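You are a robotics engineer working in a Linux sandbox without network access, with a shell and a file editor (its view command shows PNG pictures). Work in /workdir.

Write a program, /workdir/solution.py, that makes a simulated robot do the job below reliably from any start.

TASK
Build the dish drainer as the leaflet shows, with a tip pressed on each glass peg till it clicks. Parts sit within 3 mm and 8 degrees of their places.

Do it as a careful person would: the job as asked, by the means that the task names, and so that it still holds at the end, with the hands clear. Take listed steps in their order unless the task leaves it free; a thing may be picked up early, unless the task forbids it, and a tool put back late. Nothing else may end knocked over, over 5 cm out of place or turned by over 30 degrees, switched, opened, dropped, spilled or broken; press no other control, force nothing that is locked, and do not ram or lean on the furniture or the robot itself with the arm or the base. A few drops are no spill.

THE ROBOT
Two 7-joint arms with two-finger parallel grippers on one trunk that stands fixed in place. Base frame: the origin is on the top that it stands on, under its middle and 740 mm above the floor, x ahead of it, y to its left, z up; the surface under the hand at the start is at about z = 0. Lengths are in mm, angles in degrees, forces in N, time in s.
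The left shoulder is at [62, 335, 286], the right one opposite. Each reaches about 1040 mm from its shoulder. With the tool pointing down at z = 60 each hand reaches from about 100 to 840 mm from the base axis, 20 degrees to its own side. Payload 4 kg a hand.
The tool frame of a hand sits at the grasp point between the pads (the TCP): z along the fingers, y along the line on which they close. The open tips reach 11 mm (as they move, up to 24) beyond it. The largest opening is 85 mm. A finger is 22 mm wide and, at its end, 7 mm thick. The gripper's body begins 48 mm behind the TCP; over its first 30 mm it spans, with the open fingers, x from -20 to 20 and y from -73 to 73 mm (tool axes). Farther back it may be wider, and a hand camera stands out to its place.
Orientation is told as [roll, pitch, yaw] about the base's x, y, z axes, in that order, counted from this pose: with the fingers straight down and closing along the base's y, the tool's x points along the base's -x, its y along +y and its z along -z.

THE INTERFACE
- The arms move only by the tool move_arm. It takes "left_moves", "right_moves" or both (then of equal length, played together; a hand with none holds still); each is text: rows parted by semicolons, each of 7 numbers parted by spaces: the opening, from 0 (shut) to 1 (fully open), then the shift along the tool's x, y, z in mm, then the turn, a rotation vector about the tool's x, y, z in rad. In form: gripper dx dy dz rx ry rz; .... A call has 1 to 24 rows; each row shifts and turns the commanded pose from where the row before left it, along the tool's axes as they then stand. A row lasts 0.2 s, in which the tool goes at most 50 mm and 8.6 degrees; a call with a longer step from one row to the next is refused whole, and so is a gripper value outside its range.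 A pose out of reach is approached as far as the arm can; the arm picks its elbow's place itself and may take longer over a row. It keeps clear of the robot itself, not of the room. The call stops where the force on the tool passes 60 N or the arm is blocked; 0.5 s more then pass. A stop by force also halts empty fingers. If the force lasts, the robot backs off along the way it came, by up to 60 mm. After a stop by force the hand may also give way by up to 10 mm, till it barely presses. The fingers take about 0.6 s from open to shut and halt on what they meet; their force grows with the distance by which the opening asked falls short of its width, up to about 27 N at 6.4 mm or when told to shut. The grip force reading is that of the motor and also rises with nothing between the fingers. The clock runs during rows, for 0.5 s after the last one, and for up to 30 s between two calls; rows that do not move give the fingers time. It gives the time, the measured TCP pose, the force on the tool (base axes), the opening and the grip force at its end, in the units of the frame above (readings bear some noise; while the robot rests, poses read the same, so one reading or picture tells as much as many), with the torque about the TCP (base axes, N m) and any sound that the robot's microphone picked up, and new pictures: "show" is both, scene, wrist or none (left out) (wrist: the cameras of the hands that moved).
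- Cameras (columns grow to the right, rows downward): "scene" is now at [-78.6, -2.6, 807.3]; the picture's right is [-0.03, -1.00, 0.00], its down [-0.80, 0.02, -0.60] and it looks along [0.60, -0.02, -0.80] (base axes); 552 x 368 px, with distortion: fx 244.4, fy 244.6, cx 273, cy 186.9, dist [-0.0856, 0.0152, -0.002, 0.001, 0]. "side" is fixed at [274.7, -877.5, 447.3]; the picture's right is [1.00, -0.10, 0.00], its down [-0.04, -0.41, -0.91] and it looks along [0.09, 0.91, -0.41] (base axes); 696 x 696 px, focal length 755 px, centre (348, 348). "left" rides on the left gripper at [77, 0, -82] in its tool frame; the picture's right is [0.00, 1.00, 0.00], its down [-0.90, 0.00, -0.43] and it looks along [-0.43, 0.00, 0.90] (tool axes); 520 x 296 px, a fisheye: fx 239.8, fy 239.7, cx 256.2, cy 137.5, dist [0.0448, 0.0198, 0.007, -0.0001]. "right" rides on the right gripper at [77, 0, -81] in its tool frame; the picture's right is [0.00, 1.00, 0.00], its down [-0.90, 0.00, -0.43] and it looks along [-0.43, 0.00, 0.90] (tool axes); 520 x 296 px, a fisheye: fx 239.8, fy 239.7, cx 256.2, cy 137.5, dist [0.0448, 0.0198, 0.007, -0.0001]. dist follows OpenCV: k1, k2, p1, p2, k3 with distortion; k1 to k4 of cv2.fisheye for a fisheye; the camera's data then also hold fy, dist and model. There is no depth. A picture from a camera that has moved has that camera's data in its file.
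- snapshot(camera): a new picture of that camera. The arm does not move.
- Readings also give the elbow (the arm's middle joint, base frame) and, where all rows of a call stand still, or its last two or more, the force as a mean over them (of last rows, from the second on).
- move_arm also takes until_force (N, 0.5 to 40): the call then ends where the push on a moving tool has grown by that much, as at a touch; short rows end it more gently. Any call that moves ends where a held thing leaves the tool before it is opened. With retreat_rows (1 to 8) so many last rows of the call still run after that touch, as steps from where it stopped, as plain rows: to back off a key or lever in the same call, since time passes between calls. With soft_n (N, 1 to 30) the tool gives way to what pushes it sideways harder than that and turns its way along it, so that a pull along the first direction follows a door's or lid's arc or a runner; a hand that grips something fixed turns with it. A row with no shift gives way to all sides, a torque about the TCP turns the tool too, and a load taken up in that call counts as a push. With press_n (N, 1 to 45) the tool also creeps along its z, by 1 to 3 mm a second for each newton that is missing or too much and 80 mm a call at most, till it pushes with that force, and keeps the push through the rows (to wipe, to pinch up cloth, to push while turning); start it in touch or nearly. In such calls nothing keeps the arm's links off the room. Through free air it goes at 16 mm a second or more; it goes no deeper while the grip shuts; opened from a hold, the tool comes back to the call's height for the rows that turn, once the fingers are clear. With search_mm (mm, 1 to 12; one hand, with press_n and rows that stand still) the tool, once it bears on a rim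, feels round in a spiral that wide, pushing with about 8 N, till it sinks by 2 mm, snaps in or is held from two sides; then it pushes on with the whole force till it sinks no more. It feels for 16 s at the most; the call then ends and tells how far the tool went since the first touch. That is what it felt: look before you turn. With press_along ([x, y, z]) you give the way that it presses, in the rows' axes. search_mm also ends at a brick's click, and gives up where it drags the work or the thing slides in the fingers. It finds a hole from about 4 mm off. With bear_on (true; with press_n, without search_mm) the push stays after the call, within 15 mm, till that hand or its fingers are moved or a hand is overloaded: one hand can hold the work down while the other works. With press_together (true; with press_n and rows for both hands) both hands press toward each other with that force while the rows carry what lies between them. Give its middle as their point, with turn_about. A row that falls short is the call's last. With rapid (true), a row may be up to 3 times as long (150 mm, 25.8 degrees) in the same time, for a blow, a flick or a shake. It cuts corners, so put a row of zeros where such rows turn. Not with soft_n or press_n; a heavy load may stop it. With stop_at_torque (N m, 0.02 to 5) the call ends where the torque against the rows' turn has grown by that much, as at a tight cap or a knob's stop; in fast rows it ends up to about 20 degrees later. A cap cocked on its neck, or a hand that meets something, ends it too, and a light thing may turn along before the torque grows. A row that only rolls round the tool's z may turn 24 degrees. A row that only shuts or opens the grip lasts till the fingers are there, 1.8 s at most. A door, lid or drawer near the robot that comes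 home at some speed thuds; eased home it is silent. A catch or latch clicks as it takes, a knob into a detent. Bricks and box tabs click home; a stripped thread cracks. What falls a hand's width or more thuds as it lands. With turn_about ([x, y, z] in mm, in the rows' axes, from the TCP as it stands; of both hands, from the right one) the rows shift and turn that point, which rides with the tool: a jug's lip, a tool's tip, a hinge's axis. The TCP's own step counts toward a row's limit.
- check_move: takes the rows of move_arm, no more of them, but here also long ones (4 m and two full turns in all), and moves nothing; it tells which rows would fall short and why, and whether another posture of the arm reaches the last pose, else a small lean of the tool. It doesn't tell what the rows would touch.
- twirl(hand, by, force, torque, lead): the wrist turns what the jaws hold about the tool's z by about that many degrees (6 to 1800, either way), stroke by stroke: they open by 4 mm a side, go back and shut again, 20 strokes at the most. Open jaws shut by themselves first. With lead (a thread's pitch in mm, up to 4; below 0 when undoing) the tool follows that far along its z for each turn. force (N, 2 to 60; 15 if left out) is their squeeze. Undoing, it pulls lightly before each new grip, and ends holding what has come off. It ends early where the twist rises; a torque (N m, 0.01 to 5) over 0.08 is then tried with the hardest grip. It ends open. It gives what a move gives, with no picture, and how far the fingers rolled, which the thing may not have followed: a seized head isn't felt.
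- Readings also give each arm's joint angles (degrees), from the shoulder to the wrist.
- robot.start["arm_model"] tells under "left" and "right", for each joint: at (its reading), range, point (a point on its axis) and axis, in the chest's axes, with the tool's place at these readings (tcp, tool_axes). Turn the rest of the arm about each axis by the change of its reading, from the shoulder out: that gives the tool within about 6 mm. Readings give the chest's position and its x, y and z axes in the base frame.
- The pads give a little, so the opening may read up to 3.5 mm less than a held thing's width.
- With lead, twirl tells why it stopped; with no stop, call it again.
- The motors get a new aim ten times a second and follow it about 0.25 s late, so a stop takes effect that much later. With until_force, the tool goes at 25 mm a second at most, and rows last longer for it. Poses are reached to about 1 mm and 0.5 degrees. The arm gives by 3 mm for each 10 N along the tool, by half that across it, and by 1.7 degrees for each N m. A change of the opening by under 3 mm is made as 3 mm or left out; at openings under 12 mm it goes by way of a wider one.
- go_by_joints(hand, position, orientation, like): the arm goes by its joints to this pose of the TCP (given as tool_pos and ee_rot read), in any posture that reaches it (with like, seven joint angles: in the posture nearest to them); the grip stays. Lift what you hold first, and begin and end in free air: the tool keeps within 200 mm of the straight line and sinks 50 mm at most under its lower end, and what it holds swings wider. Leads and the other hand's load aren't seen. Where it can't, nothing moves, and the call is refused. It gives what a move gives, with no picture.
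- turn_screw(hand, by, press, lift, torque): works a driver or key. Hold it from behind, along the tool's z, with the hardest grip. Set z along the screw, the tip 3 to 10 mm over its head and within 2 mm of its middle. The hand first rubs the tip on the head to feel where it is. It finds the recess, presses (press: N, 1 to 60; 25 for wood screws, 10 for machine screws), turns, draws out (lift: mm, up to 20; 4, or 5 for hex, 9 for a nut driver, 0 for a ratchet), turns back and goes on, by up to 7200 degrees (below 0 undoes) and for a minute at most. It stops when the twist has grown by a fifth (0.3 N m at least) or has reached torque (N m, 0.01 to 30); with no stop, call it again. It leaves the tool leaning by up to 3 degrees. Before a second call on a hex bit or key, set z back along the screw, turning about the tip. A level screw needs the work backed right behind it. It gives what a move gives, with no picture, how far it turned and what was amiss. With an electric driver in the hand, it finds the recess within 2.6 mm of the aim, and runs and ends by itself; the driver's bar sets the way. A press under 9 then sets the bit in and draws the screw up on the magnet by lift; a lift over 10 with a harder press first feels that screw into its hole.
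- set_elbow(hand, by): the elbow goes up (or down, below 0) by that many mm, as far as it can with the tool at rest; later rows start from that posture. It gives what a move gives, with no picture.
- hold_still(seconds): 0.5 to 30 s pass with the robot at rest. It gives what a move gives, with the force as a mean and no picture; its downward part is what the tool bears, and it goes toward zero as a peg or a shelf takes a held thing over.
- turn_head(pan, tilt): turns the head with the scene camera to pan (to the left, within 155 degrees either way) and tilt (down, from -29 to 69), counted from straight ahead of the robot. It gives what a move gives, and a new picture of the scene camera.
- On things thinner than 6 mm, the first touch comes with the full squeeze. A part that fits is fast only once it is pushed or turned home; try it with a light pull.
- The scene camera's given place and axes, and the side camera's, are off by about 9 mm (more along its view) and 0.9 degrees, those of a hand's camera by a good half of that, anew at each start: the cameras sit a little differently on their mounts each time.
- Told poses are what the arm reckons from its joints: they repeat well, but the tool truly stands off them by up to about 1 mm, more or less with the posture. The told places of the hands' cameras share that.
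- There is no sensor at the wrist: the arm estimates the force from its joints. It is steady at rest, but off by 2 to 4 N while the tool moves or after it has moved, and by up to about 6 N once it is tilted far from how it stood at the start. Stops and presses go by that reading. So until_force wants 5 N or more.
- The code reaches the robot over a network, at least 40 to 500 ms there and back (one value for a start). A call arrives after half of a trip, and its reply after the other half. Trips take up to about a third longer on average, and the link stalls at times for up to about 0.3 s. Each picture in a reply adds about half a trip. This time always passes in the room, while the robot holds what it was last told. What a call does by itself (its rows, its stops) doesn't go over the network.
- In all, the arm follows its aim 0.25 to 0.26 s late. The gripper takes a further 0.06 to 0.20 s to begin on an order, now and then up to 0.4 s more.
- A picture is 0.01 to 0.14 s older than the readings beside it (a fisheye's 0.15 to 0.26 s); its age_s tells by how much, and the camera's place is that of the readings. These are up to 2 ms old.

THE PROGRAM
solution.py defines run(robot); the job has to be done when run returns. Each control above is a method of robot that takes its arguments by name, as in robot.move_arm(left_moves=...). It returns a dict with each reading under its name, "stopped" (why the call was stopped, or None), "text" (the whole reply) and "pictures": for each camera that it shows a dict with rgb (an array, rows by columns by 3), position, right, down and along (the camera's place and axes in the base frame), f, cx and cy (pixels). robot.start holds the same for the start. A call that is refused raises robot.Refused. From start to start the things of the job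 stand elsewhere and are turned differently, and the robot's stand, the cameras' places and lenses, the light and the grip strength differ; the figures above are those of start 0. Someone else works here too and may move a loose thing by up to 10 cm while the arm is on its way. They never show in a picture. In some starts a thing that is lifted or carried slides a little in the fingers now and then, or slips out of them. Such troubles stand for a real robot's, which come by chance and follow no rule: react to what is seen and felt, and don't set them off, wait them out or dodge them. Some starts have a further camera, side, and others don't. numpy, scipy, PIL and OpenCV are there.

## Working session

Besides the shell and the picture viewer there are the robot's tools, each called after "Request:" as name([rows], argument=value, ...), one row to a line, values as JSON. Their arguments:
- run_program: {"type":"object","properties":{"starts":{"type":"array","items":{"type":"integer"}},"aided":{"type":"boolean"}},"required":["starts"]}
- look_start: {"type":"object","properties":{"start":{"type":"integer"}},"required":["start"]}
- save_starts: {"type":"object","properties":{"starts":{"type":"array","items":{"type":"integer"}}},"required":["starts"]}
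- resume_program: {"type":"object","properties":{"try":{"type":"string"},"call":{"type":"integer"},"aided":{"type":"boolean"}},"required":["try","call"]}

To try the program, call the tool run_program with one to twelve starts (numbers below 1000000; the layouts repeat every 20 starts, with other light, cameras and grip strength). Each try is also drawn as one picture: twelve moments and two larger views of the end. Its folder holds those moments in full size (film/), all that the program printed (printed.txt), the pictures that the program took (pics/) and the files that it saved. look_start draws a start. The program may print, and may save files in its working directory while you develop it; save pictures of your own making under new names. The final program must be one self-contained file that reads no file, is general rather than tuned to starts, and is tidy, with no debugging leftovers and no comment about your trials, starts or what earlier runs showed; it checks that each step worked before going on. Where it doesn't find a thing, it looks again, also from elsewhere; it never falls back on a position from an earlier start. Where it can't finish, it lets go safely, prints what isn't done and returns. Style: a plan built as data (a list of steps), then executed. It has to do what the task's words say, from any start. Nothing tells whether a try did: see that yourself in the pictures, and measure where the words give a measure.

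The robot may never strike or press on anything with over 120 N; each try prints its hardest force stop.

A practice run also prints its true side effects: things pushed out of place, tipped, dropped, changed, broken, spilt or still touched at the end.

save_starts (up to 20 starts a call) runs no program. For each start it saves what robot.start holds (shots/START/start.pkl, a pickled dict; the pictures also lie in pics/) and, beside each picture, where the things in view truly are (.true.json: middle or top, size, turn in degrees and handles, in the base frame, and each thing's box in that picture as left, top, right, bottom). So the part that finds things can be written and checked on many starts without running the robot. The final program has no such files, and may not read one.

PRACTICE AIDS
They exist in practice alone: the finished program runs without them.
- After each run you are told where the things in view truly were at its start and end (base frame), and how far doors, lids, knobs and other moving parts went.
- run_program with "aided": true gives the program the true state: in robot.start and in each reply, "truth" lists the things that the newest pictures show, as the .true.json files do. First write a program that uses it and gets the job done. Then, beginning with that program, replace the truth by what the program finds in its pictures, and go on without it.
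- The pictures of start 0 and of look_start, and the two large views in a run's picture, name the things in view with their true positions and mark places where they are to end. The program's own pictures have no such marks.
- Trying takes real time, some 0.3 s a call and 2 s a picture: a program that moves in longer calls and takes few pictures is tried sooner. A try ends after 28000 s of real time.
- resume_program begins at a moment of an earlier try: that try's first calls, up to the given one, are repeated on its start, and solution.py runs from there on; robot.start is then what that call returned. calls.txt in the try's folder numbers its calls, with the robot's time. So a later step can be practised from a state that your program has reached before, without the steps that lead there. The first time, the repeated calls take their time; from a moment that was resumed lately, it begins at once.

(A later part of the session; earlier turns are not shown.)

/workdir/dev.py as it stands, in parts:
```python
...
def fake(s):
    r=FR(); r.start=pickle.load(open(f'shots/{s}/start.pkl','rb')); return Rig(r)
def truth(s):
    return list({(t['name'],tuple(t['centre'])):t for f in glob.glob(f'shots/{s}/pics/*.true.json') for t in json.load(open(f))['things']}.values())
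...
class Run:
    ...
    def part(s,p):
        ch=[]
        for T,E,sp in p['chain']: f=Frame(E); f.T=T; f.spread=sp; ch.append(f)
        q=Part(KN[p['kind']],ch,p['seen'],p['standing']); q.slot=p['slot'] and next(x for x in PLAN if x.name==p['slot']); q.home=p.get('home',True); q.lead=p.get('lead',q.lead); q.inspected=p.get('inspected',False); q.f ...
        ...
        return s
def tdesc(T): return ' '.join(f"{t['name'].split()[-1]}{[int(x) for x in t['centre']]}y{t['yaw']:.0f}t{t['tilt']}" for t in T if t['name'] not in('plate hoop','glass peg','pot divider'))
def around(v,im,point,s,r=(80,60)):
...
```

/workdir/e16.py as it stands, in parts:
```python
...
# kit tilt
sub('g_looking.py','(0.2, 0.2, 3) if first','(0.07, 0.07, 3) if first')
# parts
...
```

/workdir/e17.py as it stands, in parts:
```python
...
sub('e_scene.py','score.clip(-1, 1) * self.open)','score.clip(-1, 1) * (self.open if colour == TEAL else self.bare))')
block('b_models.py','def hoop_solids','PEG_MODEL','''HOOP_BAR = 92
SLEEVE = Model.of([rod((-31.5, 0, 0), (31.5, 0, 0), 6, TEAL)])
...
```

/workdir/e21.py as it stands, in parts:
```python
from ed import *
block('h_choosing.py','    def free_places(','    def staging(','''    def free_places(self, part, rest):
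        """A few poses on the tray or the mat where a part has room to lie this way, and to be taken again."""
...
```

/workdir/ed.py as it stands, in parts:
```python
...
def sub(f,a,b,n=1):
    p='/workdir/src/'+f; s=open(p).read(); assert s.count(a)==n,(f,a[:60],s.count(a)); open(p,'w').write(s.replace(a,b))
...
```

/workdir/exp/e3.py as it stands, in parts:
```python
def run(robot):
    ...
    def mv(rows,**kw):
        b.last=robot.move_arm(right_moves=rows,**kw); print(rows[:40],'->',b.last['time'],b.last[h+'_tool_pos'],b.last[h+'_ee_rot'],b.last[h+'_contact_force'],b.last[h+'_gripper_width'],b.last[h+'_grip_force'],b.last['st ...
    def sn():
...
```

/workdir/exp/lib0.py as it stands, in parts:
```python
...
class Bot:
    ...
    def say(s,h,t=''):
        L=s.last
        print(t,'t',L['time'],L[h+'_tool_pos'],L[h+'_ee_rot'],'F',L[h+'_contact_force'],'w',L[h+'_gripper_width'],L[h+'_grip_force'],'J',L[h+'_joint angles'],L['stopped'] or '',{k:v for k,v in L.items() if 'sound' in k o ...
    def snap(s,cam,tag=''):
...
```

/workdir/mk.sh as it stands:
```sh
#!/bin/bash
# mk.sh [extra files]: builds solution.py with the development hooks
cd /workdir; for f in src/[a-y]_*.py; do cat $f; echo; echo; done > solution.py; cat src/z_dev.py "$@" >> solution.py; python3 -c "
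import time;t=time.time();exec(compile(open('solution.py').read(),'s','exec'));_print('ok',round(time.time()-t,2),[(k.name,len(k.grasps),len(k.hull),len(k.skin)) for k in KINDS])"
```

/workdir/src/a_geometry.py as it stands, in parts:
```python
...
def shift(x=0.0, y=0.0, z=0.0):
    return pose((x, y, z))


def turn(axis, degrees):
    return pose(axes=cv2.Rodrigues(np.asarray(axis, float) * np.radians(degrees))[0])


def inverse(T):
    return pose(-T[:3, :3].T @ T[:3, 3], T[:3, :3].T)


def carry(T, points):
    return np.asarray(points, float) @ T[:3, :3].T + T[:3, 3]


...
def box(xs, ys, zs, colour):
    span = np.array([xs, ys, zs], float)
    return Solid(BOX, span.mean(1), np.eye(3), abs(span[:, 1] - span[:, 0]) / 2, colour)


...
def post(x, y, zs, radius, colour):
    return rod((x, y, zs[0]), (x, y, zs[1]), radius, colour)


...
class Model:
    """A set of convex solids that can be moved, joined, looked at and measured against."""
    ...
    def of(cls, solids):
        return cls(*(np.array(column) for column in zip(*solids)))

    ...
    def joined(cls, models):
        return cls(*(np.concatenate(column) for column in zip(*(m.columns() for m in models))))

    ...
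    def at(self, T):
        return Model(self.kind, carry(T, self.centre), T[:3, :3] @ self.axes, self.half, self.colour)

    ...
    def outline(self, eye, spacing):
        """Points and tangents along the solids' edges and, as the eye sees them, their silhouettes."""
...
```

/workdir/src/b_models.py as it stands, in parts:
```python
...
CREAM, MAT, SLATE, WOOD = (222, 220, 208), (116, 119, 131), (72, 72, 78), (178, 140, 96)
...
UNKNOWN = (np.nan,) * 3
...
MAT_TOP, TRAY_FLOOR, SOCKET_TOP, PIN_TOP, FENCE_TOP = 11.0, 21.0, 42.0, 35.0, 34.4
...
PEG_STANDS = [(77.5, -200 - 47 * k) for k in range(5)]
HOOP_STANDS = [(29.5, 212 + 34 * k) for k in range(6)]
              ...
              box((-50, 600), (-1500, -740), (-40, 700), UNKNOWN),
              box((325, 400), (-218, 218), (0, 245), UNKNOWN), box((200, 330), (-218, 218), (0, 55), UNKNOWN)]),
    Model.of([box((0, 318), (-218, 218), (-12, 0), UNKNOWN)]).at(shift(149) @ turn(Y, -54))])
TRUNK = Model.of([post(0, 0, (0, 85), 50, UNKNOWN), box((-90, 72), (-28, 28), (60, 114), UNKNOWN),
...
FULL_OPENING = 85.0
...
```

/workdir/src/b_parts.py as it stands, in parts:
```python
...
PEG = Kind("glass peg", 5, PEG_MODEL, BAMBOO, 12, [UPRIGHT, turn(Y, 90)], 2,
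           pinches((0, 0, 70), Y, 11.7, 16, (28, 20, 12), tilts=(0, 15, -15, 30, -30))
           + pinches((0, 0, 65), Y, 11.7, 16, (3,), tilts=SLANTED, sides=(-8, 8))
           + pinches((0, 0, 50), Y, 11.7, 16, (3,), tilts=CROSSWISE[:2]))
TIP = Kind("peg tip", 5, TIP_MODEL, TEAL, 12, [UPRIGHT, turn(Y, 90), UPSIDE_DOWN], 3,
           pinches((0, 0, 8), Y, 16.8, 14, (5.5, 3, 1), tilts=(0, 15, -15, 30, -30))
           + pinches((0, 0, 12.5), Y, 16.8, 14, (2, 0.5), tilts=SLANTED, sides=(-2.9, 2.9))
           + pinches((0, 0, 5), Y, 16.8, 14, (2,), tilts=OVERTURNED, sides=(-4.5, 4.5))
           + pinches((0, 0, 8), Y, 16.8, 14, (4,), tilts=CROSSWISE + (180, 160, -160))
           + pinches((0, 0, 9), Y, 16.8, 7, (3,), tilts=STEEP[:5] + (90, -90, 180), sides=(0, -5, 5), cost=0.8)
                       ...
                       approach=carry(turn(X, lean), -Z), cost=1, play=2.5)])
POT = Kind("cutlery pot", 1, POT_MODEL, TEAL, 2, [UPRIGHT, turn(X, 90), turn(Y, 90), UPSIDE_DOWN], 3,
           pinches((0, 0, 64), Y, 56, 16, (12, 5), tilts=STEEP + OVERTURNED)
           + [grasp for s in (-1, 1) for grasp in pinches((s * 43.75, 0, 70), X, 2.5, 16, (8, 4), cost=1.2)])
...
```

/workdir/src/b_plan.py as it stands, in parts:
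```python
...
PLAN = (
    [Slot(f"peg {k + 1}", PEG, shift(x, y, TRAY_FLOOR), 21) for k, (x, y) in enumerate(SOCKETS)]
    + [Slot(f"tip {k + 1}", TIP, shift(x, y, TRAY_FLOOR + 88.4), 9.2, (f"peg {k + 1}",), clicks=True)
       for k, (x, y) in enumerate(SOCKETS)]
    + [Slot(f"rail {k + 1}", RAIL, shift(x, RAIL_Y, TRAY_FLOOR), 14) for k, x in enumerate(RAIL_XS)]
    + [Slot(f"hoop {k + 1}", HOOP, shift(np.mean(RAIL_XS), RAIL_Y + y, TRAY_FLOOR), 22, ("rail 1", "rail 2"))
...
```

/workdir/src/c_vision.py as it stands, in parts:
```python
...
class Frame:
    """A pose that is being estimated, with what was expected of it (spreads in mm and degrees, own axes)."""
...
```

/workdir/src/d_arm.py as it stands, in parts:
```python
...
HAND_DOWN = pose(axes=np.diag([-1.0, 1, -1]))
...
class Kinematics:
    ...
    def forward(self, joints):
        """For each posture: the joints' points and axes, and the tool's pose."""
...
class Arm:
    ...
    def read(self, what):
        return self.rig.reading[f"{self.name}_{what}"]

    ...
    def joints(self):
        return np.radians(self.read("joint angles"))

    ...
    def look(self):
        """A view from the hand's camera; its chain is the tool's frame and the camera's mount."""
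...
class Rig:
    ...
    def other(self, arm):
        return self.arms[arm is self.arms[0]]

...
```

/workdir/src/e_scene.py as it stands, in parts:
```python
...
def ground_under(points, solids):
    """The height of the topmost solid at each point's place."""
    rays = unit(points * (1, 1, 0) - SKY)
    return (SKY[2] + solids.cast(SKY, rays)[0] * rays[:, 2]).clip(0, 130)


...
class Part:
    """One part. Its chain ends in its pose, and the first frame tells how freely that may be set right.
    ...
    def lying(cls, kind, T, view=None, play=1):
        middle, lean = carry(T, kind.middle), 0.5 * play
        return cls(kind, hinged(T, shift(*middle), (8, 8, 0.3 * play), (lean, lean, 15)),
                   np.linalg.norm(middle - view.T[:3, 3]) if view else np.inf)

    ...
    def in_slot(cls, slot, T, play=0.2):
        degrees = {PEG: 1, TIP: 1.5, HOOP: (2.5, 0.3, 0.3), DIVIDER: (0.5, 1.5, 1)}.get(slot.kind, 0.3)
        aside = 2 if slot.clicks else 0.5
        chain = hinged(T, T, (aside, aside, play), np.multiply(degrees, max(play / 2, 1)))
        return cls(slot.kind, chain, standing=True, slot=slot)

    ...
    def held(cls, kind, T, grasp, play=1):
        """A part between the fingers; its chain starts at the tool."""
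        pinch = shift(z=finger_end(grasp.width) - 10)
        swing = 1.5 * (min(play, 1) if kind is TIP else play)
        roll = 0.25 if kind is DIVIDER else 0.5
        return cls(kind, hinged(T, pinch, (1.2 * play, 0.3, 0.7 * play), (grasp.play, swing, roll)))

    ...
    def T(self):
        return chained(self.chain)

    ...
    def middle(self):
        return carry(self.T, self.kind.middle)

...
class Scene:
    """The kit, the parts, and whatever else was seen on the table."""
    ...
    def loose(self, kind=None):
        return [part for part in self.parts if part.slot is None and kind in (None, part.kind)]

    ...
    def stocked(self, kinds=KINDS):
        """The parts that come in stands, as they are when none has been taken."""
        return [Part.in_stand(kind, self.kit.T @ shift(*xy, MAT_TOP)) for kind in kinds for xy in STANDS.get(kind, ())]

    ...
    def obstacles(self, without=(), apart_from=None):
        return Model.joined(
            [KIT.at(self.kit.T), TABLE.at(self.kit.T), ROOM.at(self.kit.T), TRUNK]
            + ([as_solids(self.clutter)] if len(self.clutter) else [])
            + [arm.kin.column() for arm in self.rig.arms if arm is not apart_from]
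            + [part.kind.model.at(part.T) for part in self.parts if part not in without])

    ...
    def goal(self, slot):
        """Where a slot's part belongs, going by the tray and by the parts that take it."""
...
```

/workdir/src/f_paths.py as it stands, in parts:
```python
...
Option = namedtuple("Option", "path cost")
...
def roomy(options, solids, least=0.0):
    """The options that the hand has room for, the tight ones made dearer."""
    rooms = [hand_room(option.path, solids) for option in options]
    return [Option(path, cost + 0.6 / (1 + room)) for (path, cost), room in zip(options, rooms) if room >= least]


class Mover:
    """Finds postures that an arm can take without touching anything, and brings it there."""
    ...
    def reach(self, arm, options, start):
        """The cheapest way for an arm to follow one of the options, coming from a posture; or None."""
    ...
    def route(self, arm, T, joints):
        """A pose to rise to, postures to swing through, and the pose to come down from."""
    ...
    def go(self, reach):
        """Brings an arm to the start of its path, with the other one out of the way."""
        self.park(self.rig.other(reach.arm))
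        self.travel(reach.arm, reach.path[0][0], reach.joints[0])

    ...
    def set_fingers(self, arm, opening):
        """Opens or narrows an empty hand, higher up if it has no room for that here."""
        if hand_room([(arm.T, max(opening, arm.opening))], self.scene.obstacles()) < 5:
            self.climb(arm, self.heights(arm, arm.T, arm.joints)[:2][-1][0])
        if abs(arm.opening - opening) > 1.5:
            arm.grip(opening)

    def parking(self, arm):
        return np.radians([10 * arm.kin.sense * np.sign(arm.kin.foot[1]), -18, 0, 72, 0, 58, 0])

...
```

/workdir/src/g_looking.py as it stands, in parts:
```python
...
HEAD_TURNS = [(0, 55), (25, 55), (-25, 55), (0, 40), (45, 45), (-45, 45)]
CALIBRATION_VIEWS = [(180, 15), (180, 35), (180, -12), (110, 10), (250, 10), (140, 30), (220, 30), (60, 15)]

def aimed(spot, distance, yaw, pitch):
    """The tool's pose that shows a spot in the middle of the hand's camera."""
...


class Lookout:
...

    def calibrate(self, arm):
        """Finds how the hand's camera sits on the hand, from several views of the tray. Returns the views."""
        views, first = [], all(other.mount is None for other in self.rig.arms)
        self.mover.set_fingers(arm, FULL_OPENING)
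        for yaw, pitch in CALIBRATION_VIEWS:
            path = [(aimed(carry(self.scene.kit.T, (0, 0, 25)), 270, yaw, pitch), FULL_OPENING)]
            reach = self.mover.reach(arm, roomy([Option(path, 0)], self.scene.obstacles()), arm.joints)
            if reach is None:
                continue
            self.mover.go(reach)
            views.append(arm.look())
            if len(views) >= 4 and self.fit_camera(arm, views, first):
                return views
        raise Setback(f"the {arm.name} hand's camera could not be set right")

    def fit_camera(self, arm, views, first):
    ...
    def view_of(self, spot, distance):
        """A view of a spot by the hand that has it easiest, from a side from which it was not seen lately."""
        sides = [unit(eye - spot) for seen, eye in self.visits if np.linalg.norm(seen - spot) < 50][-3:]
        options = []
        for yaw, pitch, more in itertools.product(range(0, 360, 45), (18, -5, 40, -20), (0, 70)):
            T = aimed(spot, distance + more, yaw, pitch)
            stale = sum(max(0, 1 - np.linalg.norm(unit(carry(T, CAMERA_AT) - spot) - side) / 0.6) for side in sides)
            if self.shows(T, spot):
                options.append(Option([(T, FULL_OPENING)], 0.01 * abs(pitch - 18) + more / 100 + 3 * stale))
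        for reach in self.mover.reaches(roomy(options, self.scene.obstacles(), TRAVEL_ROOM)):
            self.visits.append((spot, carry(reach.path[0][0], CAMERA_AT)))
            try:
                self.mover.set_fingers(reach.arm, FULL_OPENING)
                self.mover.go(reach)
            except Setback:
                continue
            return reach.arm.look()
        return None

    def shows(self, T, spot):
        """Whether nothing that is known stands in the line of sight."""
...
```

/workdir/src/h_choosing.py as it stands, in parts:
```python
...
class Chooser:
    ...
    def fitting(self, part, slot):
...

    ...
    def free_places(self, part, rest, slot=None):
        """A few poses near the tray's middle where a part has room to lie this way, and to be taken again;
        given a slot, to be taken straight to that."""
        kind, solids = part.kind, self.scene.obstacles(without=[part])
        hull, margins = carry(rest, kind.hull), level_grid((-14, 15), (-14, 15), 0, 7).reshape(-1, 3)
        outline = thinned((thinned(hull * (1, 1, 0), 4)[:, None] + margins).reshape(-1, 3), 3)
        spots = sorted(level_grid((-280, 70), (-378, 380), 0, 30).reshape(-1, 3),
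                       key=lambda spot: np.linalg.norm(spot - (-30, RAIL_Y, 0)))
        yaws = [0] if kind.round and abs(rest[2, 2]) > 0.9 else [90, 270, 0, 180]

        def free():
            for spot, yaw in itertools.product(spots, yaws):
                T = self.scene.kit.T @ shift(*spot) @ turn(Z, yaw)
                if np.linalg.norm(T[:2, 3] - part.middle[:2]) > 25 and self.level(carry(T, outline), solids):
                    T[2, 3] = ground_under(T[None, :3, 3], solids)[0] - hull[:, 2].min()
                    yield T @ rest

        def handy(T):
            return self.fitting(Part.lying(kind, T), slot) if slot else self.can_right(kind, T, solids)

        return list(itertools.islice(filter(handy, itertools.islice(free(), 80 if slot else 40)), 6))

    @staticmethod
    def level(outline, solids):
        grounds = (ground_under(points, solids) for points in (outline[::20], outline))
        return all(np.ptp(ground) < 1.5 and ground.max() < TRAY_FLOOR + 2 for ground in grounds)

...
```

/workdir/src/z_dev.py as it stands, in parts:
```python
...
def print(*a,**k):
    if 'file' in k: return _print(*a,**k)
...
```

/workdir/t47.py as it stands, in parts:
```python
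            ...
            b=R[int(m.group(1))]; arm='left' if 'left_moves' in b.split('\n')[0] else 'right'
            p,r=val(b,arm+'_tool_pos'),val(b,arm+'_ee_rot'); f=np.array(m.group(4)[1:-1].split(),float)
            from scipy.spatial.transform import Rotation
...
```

```bash
cd /workdir && for s in 60 62 63 66 72; do echo "=== $s"; sed -n '/DROP/,$p' runs/024_start$s/log.txt | grep -v "dinf" | grep -v "   mv " | cut -c1-170 | head -42; done
```

```text
=== 60
[174s c58 r270 p40] DROP [ 319. -250.   97.]
[179s c62 r277 p40] PRINT divider: dropped
[184s c65 r288 p44]   view 15 (3.4s) +divider[269.2, -250.4, 16.1] tilt88 yaw-180 d297 L0.44;
[184s c65 r288 p44]     truth divider[269, -251, 15]t87
[184s c65 r288 p44] search done; missing []
[184s c65 r289 p44] job 0.2s divider[269.2, -250.4, 16.1] tilt88 yaw-180 d297 L0.44 None
[184s c65 r294 p48] job 0.5s divider[269.2, -250.4, 16.1] tilt88 yaw-180 d297 L0.44 left g96 cost3.51 pick tilt2 cam0 place tilt0 cam0
[204s c71 r316 p49]   view 16 (1.2s)
[214s c75 r332 p50]   taken w 48.8 load [-0.   0.   0.6  0.  -0.5  0. ]
[214s c75 r332 p50]   SET_DOWN [383.  52.  47.]
[221s c79 r344 p50]   align 17 load [ 2.8 -0.1  0.5 -0.  -2.8  0. ] tool [-0.  -0.3  0.4] ok 0.76 TRUE[-0.1  0.7  0.1]
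[226s c80 r349 p50]     ! move_arm stopped in row 17 (left hand): the force on the tool changed by as much as was asked; the commanded pose now lies on the row's line, as
[237s c88 r364 p53]     truth divider[376, 52, 25]t87
[277s c102 r417 p62]   view 23 (2.6s) +divider[588.3, -217.7, 24.9] tilt90 yaw-40 d262 L-0.02;
[277s c102 r417 p62] search done; missing []
[286s c105 r426 p63]   FORGET divider[588.3, -217.7, 24.9] tilt90 yaw-40 d262 L-0.02
[286s c105 r428 p64]   view 24 (1.9s) -divider[588.3, -217.7, 24.9] tilt90 yaw-40 d262 L-0.02; +divider[583.6, -213.9, 25.0] tilt90 yaw5 d184 L0.08;
[304s c111 r444 p64]   FORGET divider[583.6, -213.9, 25.0] tilt90 yaw5 d184 L0.08
[304s c111 r446 p66]   view 25 (1.5s) -divider[583.6, -213.9, 25.0] tilt90 yaw5 d184 L0.08;
[367s c134 r526 p79] search done; missing ['pot divider']
[367s c134 r526 p79] PRINT RESULT False
=== 62
[171s c59 r273 p39] DROP [ 303. -225.   96.]
[176s c63 r280 p39] PRINT divider: dropped
[180s c66 r290 p43]   view 14 (3.3s) +divider[251.8, -224.9, 15.1] tilt88 yaw-181 d306 L0.43;
[180s c66 r290 p43]     truth divider[252, -225, 15]t87
[180s c66 r290 p43] search done; missing []
[180s c66 r291 p43] job 0.5s divider[251.8, -224.9, 15.1] tilt88 yaw-181 d306 L0.43 None
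[180s c66 r297 p47] job 1.2s divider[251.8, -224.9, 15.1] tilt88 yaw-181 d306 L0.43 left g96 cost3.51 pick tilt2 cam-1 place tilt0 cam-0
[199s c72 r318 p50]   view 15 (2.6s) -tip[169.4, -185.1, 20.8] tilt0 yaw-0 d219 L0.20; +tip[169.4, -185.1, 20.8] tilt0 yaw-0 d218 L0.36;
[210s c76 r337 p50]   taken w 48.8 load [ 0.3  0.  -0.1  0.  -0.   0. ]
[210s c76 r337 p50]   SET_DOWN [332.  52.  46.]
[216s c80 r348 p51]   align 16 load [ 1.6 -0.   0.9 -0.1 -2.5  0. ] tool [ 0.6 -0.2  0.1] ok 0.85 TRUE[-0.1  0.4 -1.1]
[220s c81 r353 p51]     ! move_arm stopped in row 15 (left hand): the force on the tool changed by as much as was asked; the commanded pose now lies on the row's line, as
[231s c89 r366 p52]     truth divider[326, 51, 25]t87
[286s c109 r438 p63] search done; missing ['pot divider']
[286s c109 r438 p63] PRINT RESULT False
=== 63
[169s c55 r275 p40] DROP [369.  19.  95.]
[174s c59 r281 p40] PRINT divider: dropped
[187s c64 r302 p46]   view 16 (0.9s) +divider[366.7, 18.8, 57.8] tilt1 yaw-2 d331 L0.19;
[187s c64 r302 p46] search done; missing []
[192s c66 r311 p47]   view 17 (0.6s)
[198s c68 r321 p48]   view 18 (0.9s)
[204s c70 r332 p50]   view 19 (2.1s)
[204s c70 r332 p50] job 0.2s divider[367.3, 19.5, 57.9] tilt1 yaw-4 d199 L0.00 right g0 cost0.61 pick tilt1 cam176 place tilt0 cam-180
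[212s c73 r343 p52]   view 20 (1.8s)
[221s c77 r359 p52]   taken w 36.1 load [ 1.   0.   0.2  0.  -0.1  0. ]
[227s c81 r371 p53]   align 21 load [ 0.4  0.4  0.2  0.1 -0.1  0.1] tool [-1.6  0.9  1. ] ok 0.56 TRUE[ 2.2 -1.3 -1.7]
[230s c83 r376 p54]   align 22 load [-0.3 -0.4  0.4 -0.2  0.  -0. ] tool [-0.3  0.3 -0.7] ok 0.58 TRUE[ 2.7 -1.3 -1.3]
[252s c92 r414 p54]   misfit divider [23] [-0.2  0.9] 0.89
[252s c92 r414 p54] PRINT RESULT True
=== 66
[201s c72 r332 p55] DROP [ 352. -152.   97.]
[206s c76 r341 p55] PRINT divider: dropped
[211s c79 r348 p56]   view 18 (0.7s) +divider[300.1, -147.6, 16.1] tilt87 yaw-184 d319 L0.40;
[211s c79 r348 p56]     truth divider[300, -147, 15]t87
[211s c79 r348 p56] search done; missing []
[211s c79 r349 p56] job 0.8s divider[300.1, -147.6, 16.1] tilt87 yaw-184 d319 L0.40 left g47 cost3.42 pick tilt42 cam176 place tilt45 cam-0
[226s c85 r374 p61]   view 19 (5.0s) -tip[191.9, -22.5, 8.8] tilt90 yaw-179 d159 L-0.10; -tip[186.0, -96.1, 10.9] tilt0 yaw-0 d115 L0.03; -tip[198.9, -260.1, 9.3] tilt90 
[238s c89 r384 p62]     ! move_arm stopped in row 4 (left hand): the held thing left the tool; the commanded pose is now the measured one
[238s c89 r384 p62] PRINT divider: the pot divider slipped out of the left hand
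[247s c93 r396 p64]   view 20 (2.8s) +divider[299.2, -147.9, 16.0] tilt87 yaw-184 d278 L0.39;
[247s c93 r396 p64]     truth divider[299, -148, 15]t87
[247s c93 r396 p64] search done; missing []
[247s c93 r397 p65] job 0.8s divider[299.2, -147.9, 16.0] tilt87 yaw-184 d278 L0.39 left g47 cost2.86 pick tilt42 cam176 place tilt45 cam-0
[259s c97 r412 p68]   view 21 (4.5s) -tip[186.0, -96.2, 10.5] tilt0 yaw-0 d116 L0.19; +tip[186.0, -96.2, 10.5] tilt0 yaw0 d116 L0.27;
[269s c101 r425 p69]   taken w 36.0 load [ 1.   0.  -0.6  0.  -0.1  0. ]
[284s c105 r446 p70]   align 22 load [ 0.8 -0.   1.4 -0.1 -2.2  0. ] tool [ 0.4 -0.1 -0.2] ok 0.87 TRUE[ 1.8  0.6 -1.4]
[286s c107 r452 p70]   align 23 load [-0.  -0.   0.  -0.2  0.  -0.1] tool [ 0.3 -0.3 -0.2] ok 0.96 TRUE[ 2.   0.6 -1.9]
[308s c116 r484 p71]   misfit divider [24] [0.  0.9] 0.95
[308s c116 r484 p71] PRINT RESULT True
=== 72
[192s c65 r326 p55] DROP [ 320. -358.   96.]
[197s c69 r334 p55] PRINT divider: dropped
[202s c72 r343 p57]   view 17 (1.7s) +divider[369.3, -353.5, 15.2] tilt86 yaw4 d256 L0.47;
[202s c72 r343 p57]     truth divider[370, -354, 15]t87
[202s c72 r343 p57] search done; missing []
[202s c72 r343 p58] job 0.1s divider[369.3, -353.5, 15.2] tilt86 yaw4 d256 L0.47 None
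[202s c72 r348 p62] job 0.4s divider[369.3, -353.5, 15.2] tilt86 yaw4 d256 L0.47 right g95 cost3.50 pick tilt4 cam4 place tilt0 cam90
[213s c76 r362 p64]   view 18 (1.6s)
[222s c80 r376 p64]   taken w 48.8 load [-0.   0.  -0.2  0.   0.   0. ]
[222s c80 r376 p64]   SET_DOWN [ 346. -105.   47.]
[229s c84 r385 p65]   align 19 load [ 0.1  0.   0.9 -0.1 -5.4  0.3] tool [-0.2  0.4 -0.4] ok 0.88 TRUE[ 2.4 -0.2 -1.5]
[233s c85 r391 p65]     ! move_arm stopped in row 17 (right hand): the force on the tool changed by as much as was asked; the commanded pose now lies on the row's line, a
[243s c93 r405 p67]     truth divider[346, -97, 25]t87
[257s c98 r427 p72]   view 22 (4.6s) +divider[533.4, -92.1, 24.2] tilt90 yaw-152 d378 L-0.06;
[257s c98 r427 p72] search done; missing []
[266s c101 r436 p72]   FORGET divider[533.4, -92.1, 24.2] tilt90 yaw-152 d378 L-0.06
[266s c101 r437 p73]   view 23 (0.8s) -divider[533.4, -92.1, 24.2] tilt90 yaw-152 d378 L-0.06;
[272s c104 r446 p74]   view 24 (0.7s) +divider[526.6, -2.2, 24.2] tilt90 yaw-93 d242 L-0.15;
[272s c104 r446 p74] search done; missing []
[278s c107 r452 p74]   FORGET divider[526.6, -2.2, 24.2] tilt90 yaw-93 d242 L-0.15
[278s c107 r454 p76]   view 25 (1.9s) -divider[526.6, -2.2, 24.2] tilt90 yaw-93 d242 L-0.15; +divider[526.9, -9.3, 24.2] tilt90 yaw-74 d192 L-0.05;
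[285s c111 r463 p78]   view 26 (1.8s)
[285s c111 r463 p78] job 0.1s divider[527.5, -9.0, 24.2] tilt90 yaw15 d195 L0.37 None
[285s c111 r468 p83] job 0.0s divider[527.5, -9.0, 24.2] tilt90 yaw15 d195 L0.37 None
[285s c111 r469 p84] job 0.0s divider[527.5, -9.0, 24.2] tilt90 yaw15 d195 L0.37 None
[285s c111 r474 p88] job 0.3s divider[527.5, -9.0, 24.2] tilt90 yaw15 d195 L0.37 right g112 cost3.69 pick tilt0 cam90 place tilt0 cam90
[305s c116 r491 p89]   FORGET divider[527.5, -9.0, 24.2] tilt90 yaw15 d195 L0.37
[305s c116 r494 p92]   view 27 (3.3s) -divider[527.5, -9.0, 24.2] tilt90 yaw15 d195 L0.37; +divider[527.2, -7.8, 24.2] tilt90 yaw-219 d169 L0.13;
[305s c116 r494 p92] PRINT divider: things are not as they were last seen round the pot divider
[320s c121 r510 p92]   FORGET divider[527.2, -7.8, 24.2] tilt90 yaw-219 d169 L0.13
[320s c121 r516 p97]   view 28 (6.4s) -divider[527.2, -7.8, 24.2] tilt90 yaw-219 d169 L0.13;
[365s c138 r577 p110] search done; missing ['pot divider']
[365s c138 r577 p110] PRINT RESULT False
```

```bash
cd /workdir && cat > e1.py <<'E'
from ed import *
sub('b_models.py','''              box((325, 400), (-218, 218), (0, 245), UNKNOWN), box((200, 330), (-218, 218), (0, 55), UNKNOWN)]),
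    Model.of([box((0, 318), (-218, 218), (-12, 0), UNKNOWN)]).at(shift(149) @ turn(Y, -54))])''',
'''              box((295, 400), (-222, 222), (0, 260), UNKNOWN), box((180, 300), (-222, 222), (0, 55), UNKNOWN)]),
    Model.of([box((0, 312), (-222, 222), (-16, 0), UNKNOWN)]).at(shift(140) @ turn(Y, -60))])''')
sub('h_choosing.py','''                if np.linalg.norm(T[:2, 3] - part.middle[:2]) > 25 and self.level(carry(T, outline), solids):''',
'''                if np.linalg.norm(T[:2, 3] - part.middle[:2]) > 25 and self.level(carry(T, outline), solids, highest):''')
sub('h_choosing.py','''        yaws = [0] if kind.round and abs(rest[2, 2]) > 0.9 else [90, 270, 0, 180]
''','''        yaws = [0] if kind.round and abs(rest[2, 2]) > 0.9 else [90, 270, 0, 180]
        highest = MAT_TOP if kind.colour == CREAM else TRAY_FLOOR
''')
sub('h_choosing.py','''    def level(outline, solids):
        grounds = (ground_under(points, solids) for points in (outline[::20], outline))
        return all(np.ptp(ground) < 1.5 and ground.max() < TRAY_FLOOR + 2 for ground in grounds)''',
'''    def level(outline, solids, highest):
        grounds = (ground_under(points, solids) for points in (outline[::20], outline))
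        return all(np.ptp(ground) < 1.5 and ground.max() < highest + 2 for ground in grounds)''')
sub('h_choosing.py','''        """A few poses near the tray's middle where a part has room to lie this way, and to be taken again;
        given a slot, to be taken straight to that."""''','''        """A few poses near the tray's middle where a part has room to lie this way, to be seen and to be taken again;
        given a slot, to be taken straight to that."""''')
E
cat ed.py; PYTHONPATH=. python3 e1.py; awk 'length>120' src/[a-y]_*.py; export OMP_NUM_THREADS=1 OPENBLAS_NUM_THREADS=1; python3 t64.py | tail -3
```

```text
import sys
def sub(f,a,b,n=1):
    p='/workdir/src/'+f; s=open(p).read(); assert s.count(a)==n,(f,a[:60],s.count(a)); open(p,'w').write(s.replace(a,b))
def block(f,start,end,new):
    "replaces from the text start up to (not including) the text end; end None: to the end of the file"
    p='/workdir/src/'+f; s=open(p).read(); assert s.count(start)==1,(f,start,s.count(start)); i=s.index(start); j=len(s) if end is None else s.index(end,i+1); open(p,'w').write(s[:i]+new+s[j:])
(15, 'scene') [358 -42] 2
(7, 'scene') [274 -57] 2
(3, 'scene') [365  41] 2
```

View /workdir/v/m.png

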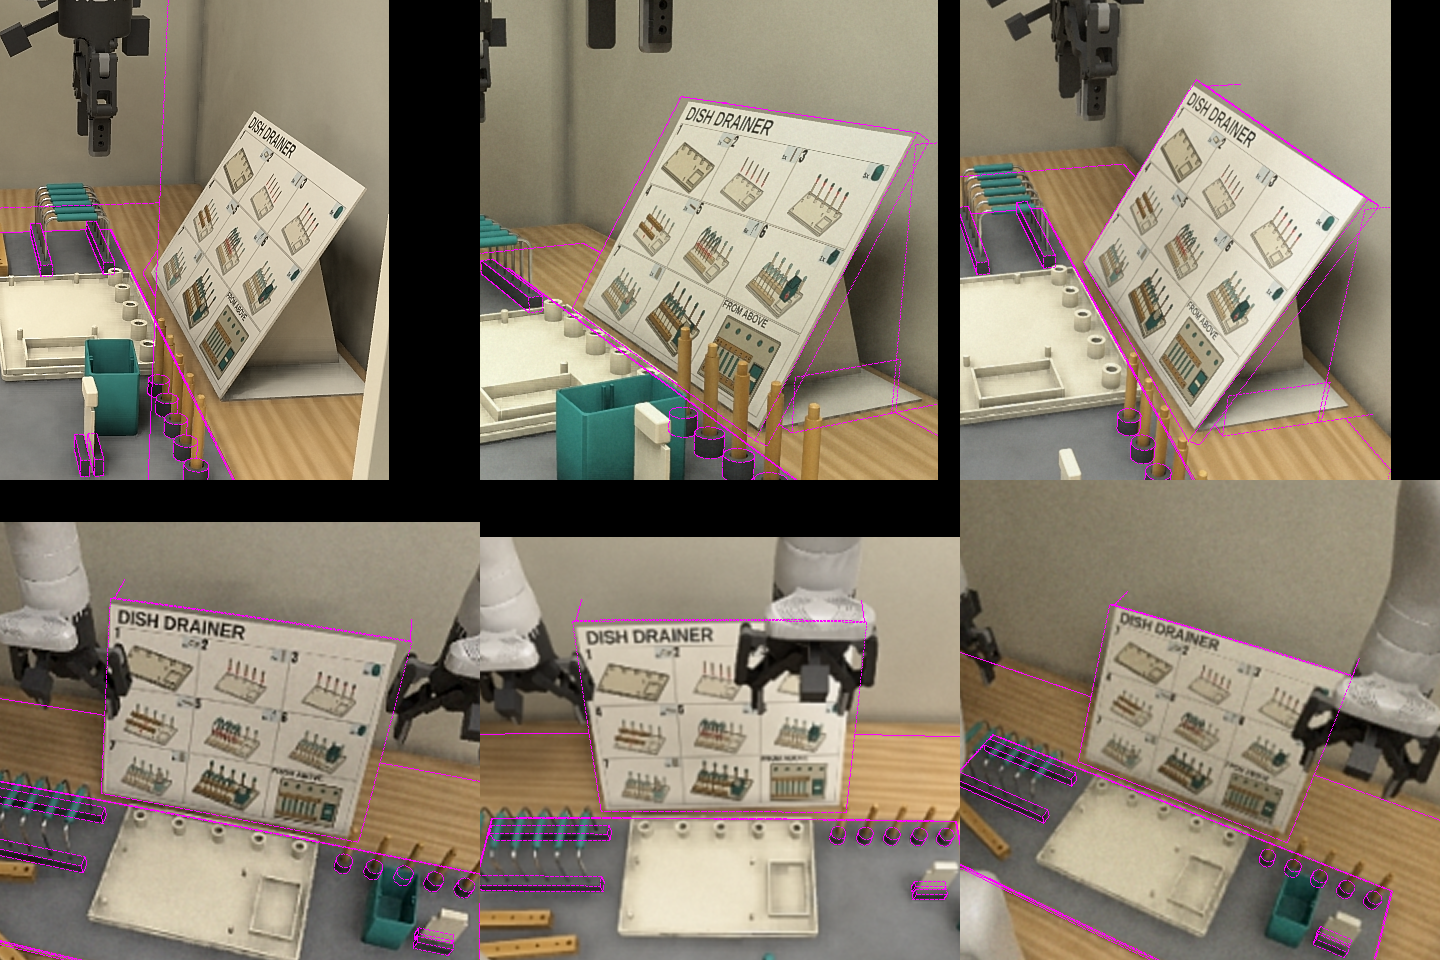

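```bash
cd /workdir && export OMP_NUM_THREADS=1 OPENBLAS_NUM_THREADS=1; cat > t66.py <<'E'
exec(open('dev.py').read())
def kit_of(s):
    tr=truth(s); pegs=np.array(sorted([t['centre'] for t in tr if t['name']=='glass peg'],key=lambda c:-c[1])); ho=np.array(sorted([t['centre'] for t in tr if t['name']=='plate hoop'],key=lambda c:c[1]))
    A=np.array(PEG_STANDS+HOOP_STANDS); B=np.vstack([pegs,ho])[:,:2]
    if len(A)!=len(B): return None
    a,b=A-A.mean(0),B-B.mean(0); yaw=np.arctan2((a[:,0]*b[:,1]-a[:,1]*b[:,0]).sum(),(a*b).sum())
    return shift(*B.mean(0),0)@turn(Z,np.degrees(yaw))@shift(*-A.mean(0),0)
def put(rig,arm,q):
    T=arm.kin.forward(q[None])[2][0]; r=rig.reading=dict(rig.reading); n=arm.name
    r[n+'_joint angles']=np.degrees(q); r[n+'_tool_pos']=T[:3,3]; r[n+'_ee_rot']=Rotation.from_matrix((T@HAND_DOWN)[:3,:3]).as_euler('xyz',degrees=True); arm.steady=arm.told
for s in map(int,sys.argv[1:]):
    K=kit_of(s)
    if K is None: print(s,'no kit'); continue
    rig=fake(s); sc=Scene(rig); sc.kit=Frame(K); sc.parts=sc.stocked(); mv=Mover(rig,sc); ch=Chooser(rig,sc,mv); out=[]
    for arm in rig.arms:
        out.append(''.join('x' if mv.reach(arm, roomy([Option([(aimed(carry(K,(0,0,25)),270,y,p),85)],0)],sc.obstacles()),arm.joints) else '.' for y,p in CALIBRATION_VIEWS))
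    for arm in rig.arms: put(rig,arm,mv.parking(arm))
    pot=[t for t in truth(s) if t['name']=='cutlery pot'][0]; sc.parts.append(Part.lying(POT,shift(*pot['centre'][:2],pot['centre'][2]-38.8)@turn(Z,pot['yaw']+90)))
    res=[]
    for slot in PLAN[:5]:
        p=min(sc.loose(PEG),key=lambda p:np.linalg.norm(p.middle-sc.goal(slot)[:3,3])); j=ch.fitting(p,slot); res.append(j and round(j.cost,1)); sc.parts.remove(p); sc.parts.append(Part.in_slot(slot,sc.goal(slot)))
    det=[]
    for k,xy in enumerate([(-140,-400),(-220,-330),(-120,-260),(-200,-100),(-60,-470)]):
        slot=PLAN[5+k]; p=Part.lying(TIP,K@shift(*xy,11 if xy[0]>-170 and xy[1]>-415 else 0)); j=ch.fitting(p,slot)
        if not j: det.append('nojob'); continue
        arm=j.pick.arm; put(rig,arm,j.pick.joints[-1]); arm.load=Part.held(TIP,inverse(j.grasp.T),j.grasp); rig.reading[arm.name+'_gripper_width']=16.8
        t=time.time(); up,post,down=mv.route(arm,j.place.path[0][0],j.place.joints[0])
        d=lambda P:np.linalg.norm(arm.kin.forward(np.vstack([np.linspace(a,b,25) for a,b in zip(P,P[1:])]))[2][:,:2,3]-pot['centre'][:2],axis=1).min()
        det.append(f"{arm.name[0]}{len(post)}:{d([post[0],post[-1]]):.0f}>{d(post):.0f}({time.time()-t:.1f}s)"); arm.load=None; put(rig,arm,mv.parking(arm)); sc.parts.append(Part.in_slot(slot,sc.goal(slot)))
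    print(s,K[:2,3].round(),out,res,det,flush=True)
E
(python3 t66.py 0 1 2 3 4 5 6 7 8 9 > o1.txt 2>&1 & python3 t66.py 10 11 12 13 14 15 16 17 18 19 > o2.txt 2>&1; wait); cat o1.txt o2.txt | sed 's/np.float64//g'
```

```text
0 [386.  10.] ['xxxxxxxx', 'xxxxxxxx'] [(0.5), (0.5), (0.5), (0.5), (0.4)] ['l3:15>110(0.1s)', 'l3:47>108(0.1s)', 'l3:66>104(0.1s)', 'l2:160>160(0.1s)', 'r3:89>110(0.1s)']
1 [386. -40.] ['xxxxxxxx', 'xxxxxxxx'] [(0.5), (0.6), (0.5), (0.4), (0.4)] ['l3:12>114(0.1s)', 'l3:54>101(0.1s)', 'l3:75>108(0.1s)', 'l2:158>158(0.1s)', 'r3:65>111(0.1s)']
2 [336.  10.] ['xxxxxxxx', 'xxxxxxxx'] [(0.5), (0.4), (0.5), (0.5), (0.4)] ['l3:62>108(0.1s)', 'nojob', 'l3:26>85(0.1s)', 'l2:128>128(0.1s)', 'r2:128>128(0.1s)']
3 [386. 260.] ['x.xxx.xx', 'xx..x.x.'] [(0.5), (0.5), (0.5), (0.5), (0.4)] ['l3:23>100(0.1s)', 'l3:50>107(0.1s)', 'l3:65>96(0.2s)', 'r2:214>214(0.1s)', 'l3:74>112(0.1s)']
4 [386.  59.] ['xxxxxxxx', 'xxxxxxxx'] [(0.5), (0.5), (0.4), (0.5), (0.4)] ['l3:59>107(0.1s)', 'l3:56>108(0.1s)', 'l3:38>96(0.1s)', 'l2:132>132(0.1s)', 'r2:109>109(0.1s)']
5 [386. -41.] ['xxxxxxxx', 'xxxxxxxx'] [(0.4), (0.5), (0.5), (0.4), (0.4)] ['l3:53>108(0.1s)', 'l3:17>104(0.1s)', 'l3:37>96(0.1s)', 'l2:135>135(0.2s)', 'r2:105>105(0.2s)']
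6 [386.  59.] ['xxxxxxxx', 'xxxxxxxx'] [(0.5), (0.5), (0.4), (0.5), (0.4)] ['l3:59>107(0.1s)', 'l3:56>108(0.1s)', 'l3:38>96(0.1s)', 'l2:132>132(0.1s)', 'r2:109>109(0.1s)']
7 [336.  60.] ['xxxxx.xx', 'xxxxxxxx'] [(0.5), (0.5), (0.4), (0.5), (0.4)] ['l2:77>77(0.1s)', 'l2:174>174(0.1s)', 'l2:180>180(0.1s)', 'l2:328>328(0.1s)', 'r2:53>53(0.1s)']
8 [386. -40.] ['xxxxxxxx', 'xxxxxxxx'] [(0.4), (0.5), (0.5), (0.4), (0.4)] ['l3:53>108(0.1s)', 'l3:33>104(0.1s)', 'l3:38>96(0.1s)', 'l2:136>136(0.1s)', 'r2:105>105(0.1s)']
9 [386. 110.] ['xxxxx.xx', 'xxxxxxx.'] [(0.5), (0.5), (0.5), (0.4), (0.4)] ['l3:34>108(0.1s)', 'l3:55>107(0.1s)', 'l3:47>106(0.1s)', 'l2:126>126(0.1s)', 'r3:88>102(0.1s)']
10 [ 386. -140.] ['xxxxxxxx', 'x.xxxx.x'] [(0.5), (0.5), (0.5), (0.5), (0.4)] ['r2:130>130(0.1s)', 'r3:63>107(0.1s)', 'nojob', 'l2:115>115(0.1s)', 'r2:148>148(0.1s)']
11 [386.  10.] ['xxxxxxxx', 'xxxxxxxx'] [(0.5), (0.5), (0.5), (0.5), (0.4)] ['l3:22>110(0.1s)', 'l3:41>107(0.1s)', 'l3:60>102(0.1s)', 'l2:152>152(0.1s)', 'r3:91>120(0.1s)']
12 [ 386. -140.] ['xxxxxxxx', 'x.xxxx.x'] [(0.5), (0.5), (0.5), (0.5), (0.4)] ['r3:64>102(0.1s)', 'r3:7>100(0.1s)', 'l2:71>71(0.1s)', 'l2:204>204(0.1s)', 'r2:120>120(0.1s)']
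13 [386. -40.] ['xxxxxxxx', 'xxxxxxxx'] [(0.4), (0.5), (0.5), (0.4), (0.4)] ['l3:28>112(0.1s)', 'l3:55>109(0.1s)', 'l3:62>104(0.1s)', 'l2:151>151(0.1s)', 'r3:81>105(0.1s)']
14 [386. 260.] ['x.xxx.xx', 'xx..x.x.'] [(0.5), (0.6), (0.5), (0.5), (0.4)] ['l3:22>107(0.1s)', 'l3:43>122(0.1s)', 'l3:58>111(0.1s)', 'r2:187>187(0.1s)', 'l3:65>115(0.1s)']
15 [386. 110.] ['xxxxx.xx', 'xxxxxxx.'] [(0.5), (0.6), (0.6), (0.4), (0.4)] ['l3:8>110(0.1s)', 'l3:88>126(0.1s)', 'l3:80>114(0.1s)', 'l2:171>171(0.1s)', 'r3:80>119(0.1s)']
16 [386.  60.] ['xxxxxxxx', 'xxxxxxxx'] [(0.5), (0.5), (0.4), (0.5), (0.4)] ['l3:83>108(0.1s)', 'l3:35>100(0.1s)', 'l3:20>54(0.1s)', 'l2:137>137(0.1s)', 'r2:148>148(0.1s)']
17 [ 386. -140.] ['xxxxxxxx', 'x.xxxx.x'] [(0.5), (0.6), (0.6), (0.5), (0.4)] ['r3:42>108(0.1s)', 'r3:15>121(0.1s)', 'l3:86>108(0.1s)', 'l2:171>171(0.1s)', 'r3:63>118(0.1s)']
18 [386. 260.] ['x.xxx.xx', 'xx..x.x.'] [(0.5), (0.5), (0.5), (0.5), (0.4)] ['l3:91>123(0.1s)', 'l3:16>106(0.1s)', 'nojob', 'r2:181>181(0.1s)', 'l2:153>153(0.1s)']
19 [386. 110.] ['xxxxx.xx', 'xxxxxxx.'] [(0.5), (0.5), (0.5), (0.4), (0.4)] ['l3:15>111(0.1s)', 'l3:83>126(0.1s)', 'l3:75>116(0.1s)', 'l2:159>159(0.1s)', 'r3:76>103(0.1s)']
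```

```bash
cd /workdir && export OMP_NUM_THREADS=1 OPENBLAS_NUM_THREADS=1; cat > t67.py <<'E'
src=open('t66.py').read().split('for s in map')[0]; exec(src)
OLD=Model.joined([Model.of([box((365, 600), (-1500, 1500), (-40, 1500), UNKNOWN),box((-1500, 600), (725, 900), (-40, 1500), UNKNOWN),box((-50, 600), (-1500, -740), (-40, 700), UNKNOWN),box((325, 400), (-218, 218), (0, 245), UNKNOWN), box((200, 330), (-218, 218), (0, 55), UNKNOWN)]),Model.of([box((0, 318), (-218, 218), (-12, 0), UNKNOWN)]).at(shift(149) @ turn(Y, -54))])
NEW=ROOM
for s in (3,14,18,10):
    K=kit_of(s); rig=fake(s); sc=Scene(rig); sc.kit=Frame(K); sc.parts=sc.stocked(); mv=Mover(rig,sc)
    ok=lambda arm,y,p:'x' if mv.reach(arm, roomy([Option([(aimed(carry(K,(0,0,25)),270,y,p),85)],0)],sc.obstacles()),arm.joints) else '.'
    for ROOM in (OLD,NEW): print(s,[''.join(ok(a,y,p) for y,p in CALIBRATION_VIEWS) for a in rig.arms])
    if s in(3,10):
      for p in (-10,5,20,35): print(p,[''.join(ok(a,y,p) for y in range(0,360,30)) for a in rig.arms])
E
python3 t67.py
```

```text
3 ['x.xxx.xx', 'xx..x.x.']
3 ['x.xxx.xx', 'xx..x.x.']
-10 ['xxxxxxxxxxxx', 'xxxxxx.....x']
5 ['xxxxxxxxxxxx', 'xx.xxxxxxxxx']
20 ['xxxxxxxxxxxx', '.....xxxxxxx']
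35 ['xxxxx..xxxxx', '......xxxxxx']
14 ['x.xxx.xx', 'xx..x.x.']
14 ['x.xxx.xx', 'xx..x.x.']
18 ['x.xxx.xx', 'xx..x.x.']
18 ['x.xxx.xx', 'xx..x.x.']
10 ['xxxxxxxx', 'x.xxxx.x']
10 ['xxxxxxxx', 'x.xxxx.x']
-10 ['xxxxxxxxxxxx', 'x.xxxxxxxxxx']
5 ['xxxxxxxxxxxx', 'xxxxxxxxxxxx']
20 ['xxxxxxxxxx.x', 'xxxxxxxxxxxx']
35 ['.xxxxxxxx...', 'x.xxxx...xxx']
```

```bash
cd /workdir && cat > e1.py <<'E'
from ed import *
sub('g_looking.py','''CALIBRATION_VIEWS = [(180, 15), (180, 35), (180, -12), (110, 10), (250, 10), (140, 30), (220, 30), (60, 15)]''',
'''CALIBRATION_VIEWS = [(180, 15), (180, 35), (180, -12), (110, 10), (250, 10), (140, 30), (220, 30), (60, 15),
                     (150, -5), (300, 5), (90, -8), (210, 3), (270, 25)]''')
sub('g_looking.py','''        views, first = [], all(other.mount is None for other in self.rig.arms)
        self.mover.set_fingers(arm, FULL_OPENING)
''','''        views, first = [], all(other.mount is None for other in self.rig.arms)
''')
sub('g_looking.py','''            if reach is None:
                continue
            self.mover.go(reach)
            views.append(arm.look())
            if len(views) >= 4 and self.fit_camera(arm, views, first):
                return views
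''','''            if reach and self.get_to(reach):
                views.append(arm.look())
                if len(views) >= 4 and self.fit_camera(arm, views, first):
                    return views
''')
sub('g_looking.py','''            try:
                self.mover.set_fingers(reach.arm, FULL_OPENING)
                self.mover.go(reach)
            except Setback:
                continue
            return reach.arm.look()
        return None
''','''            if self.get_to(reach):
                return reach.arm.look()
        return None
''')
sub('g_looking.py','''    def calibrate(self, arm):
''','''    def get_to(self, reach):
        """Brings a hand, wide open, to a viewpoint. False if it does not get there."""
        try:
            self.mover.set_fingers(reach.arm, FULL_OPENING)
            self.mover.go(reach)
        except Setback:
            return False
        return True

    def calibrate(self, arm):
''')
E
PYTHONPATH=. python3 e1.py; awk 'length>120' src/[a-y]_*.py; ./mk.sh exp/flat.py
```

```text
ok 0.73 [('glass peg', 25, 120, 8), ('peg tip', 78, 68, 10), ('bamboo rail', 135, 304, 88), ('plate hoop', 138, 360, 40), ('cutlery pot', 42, 1404, 70), ('pot divider', 115, 156, 23)]
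```

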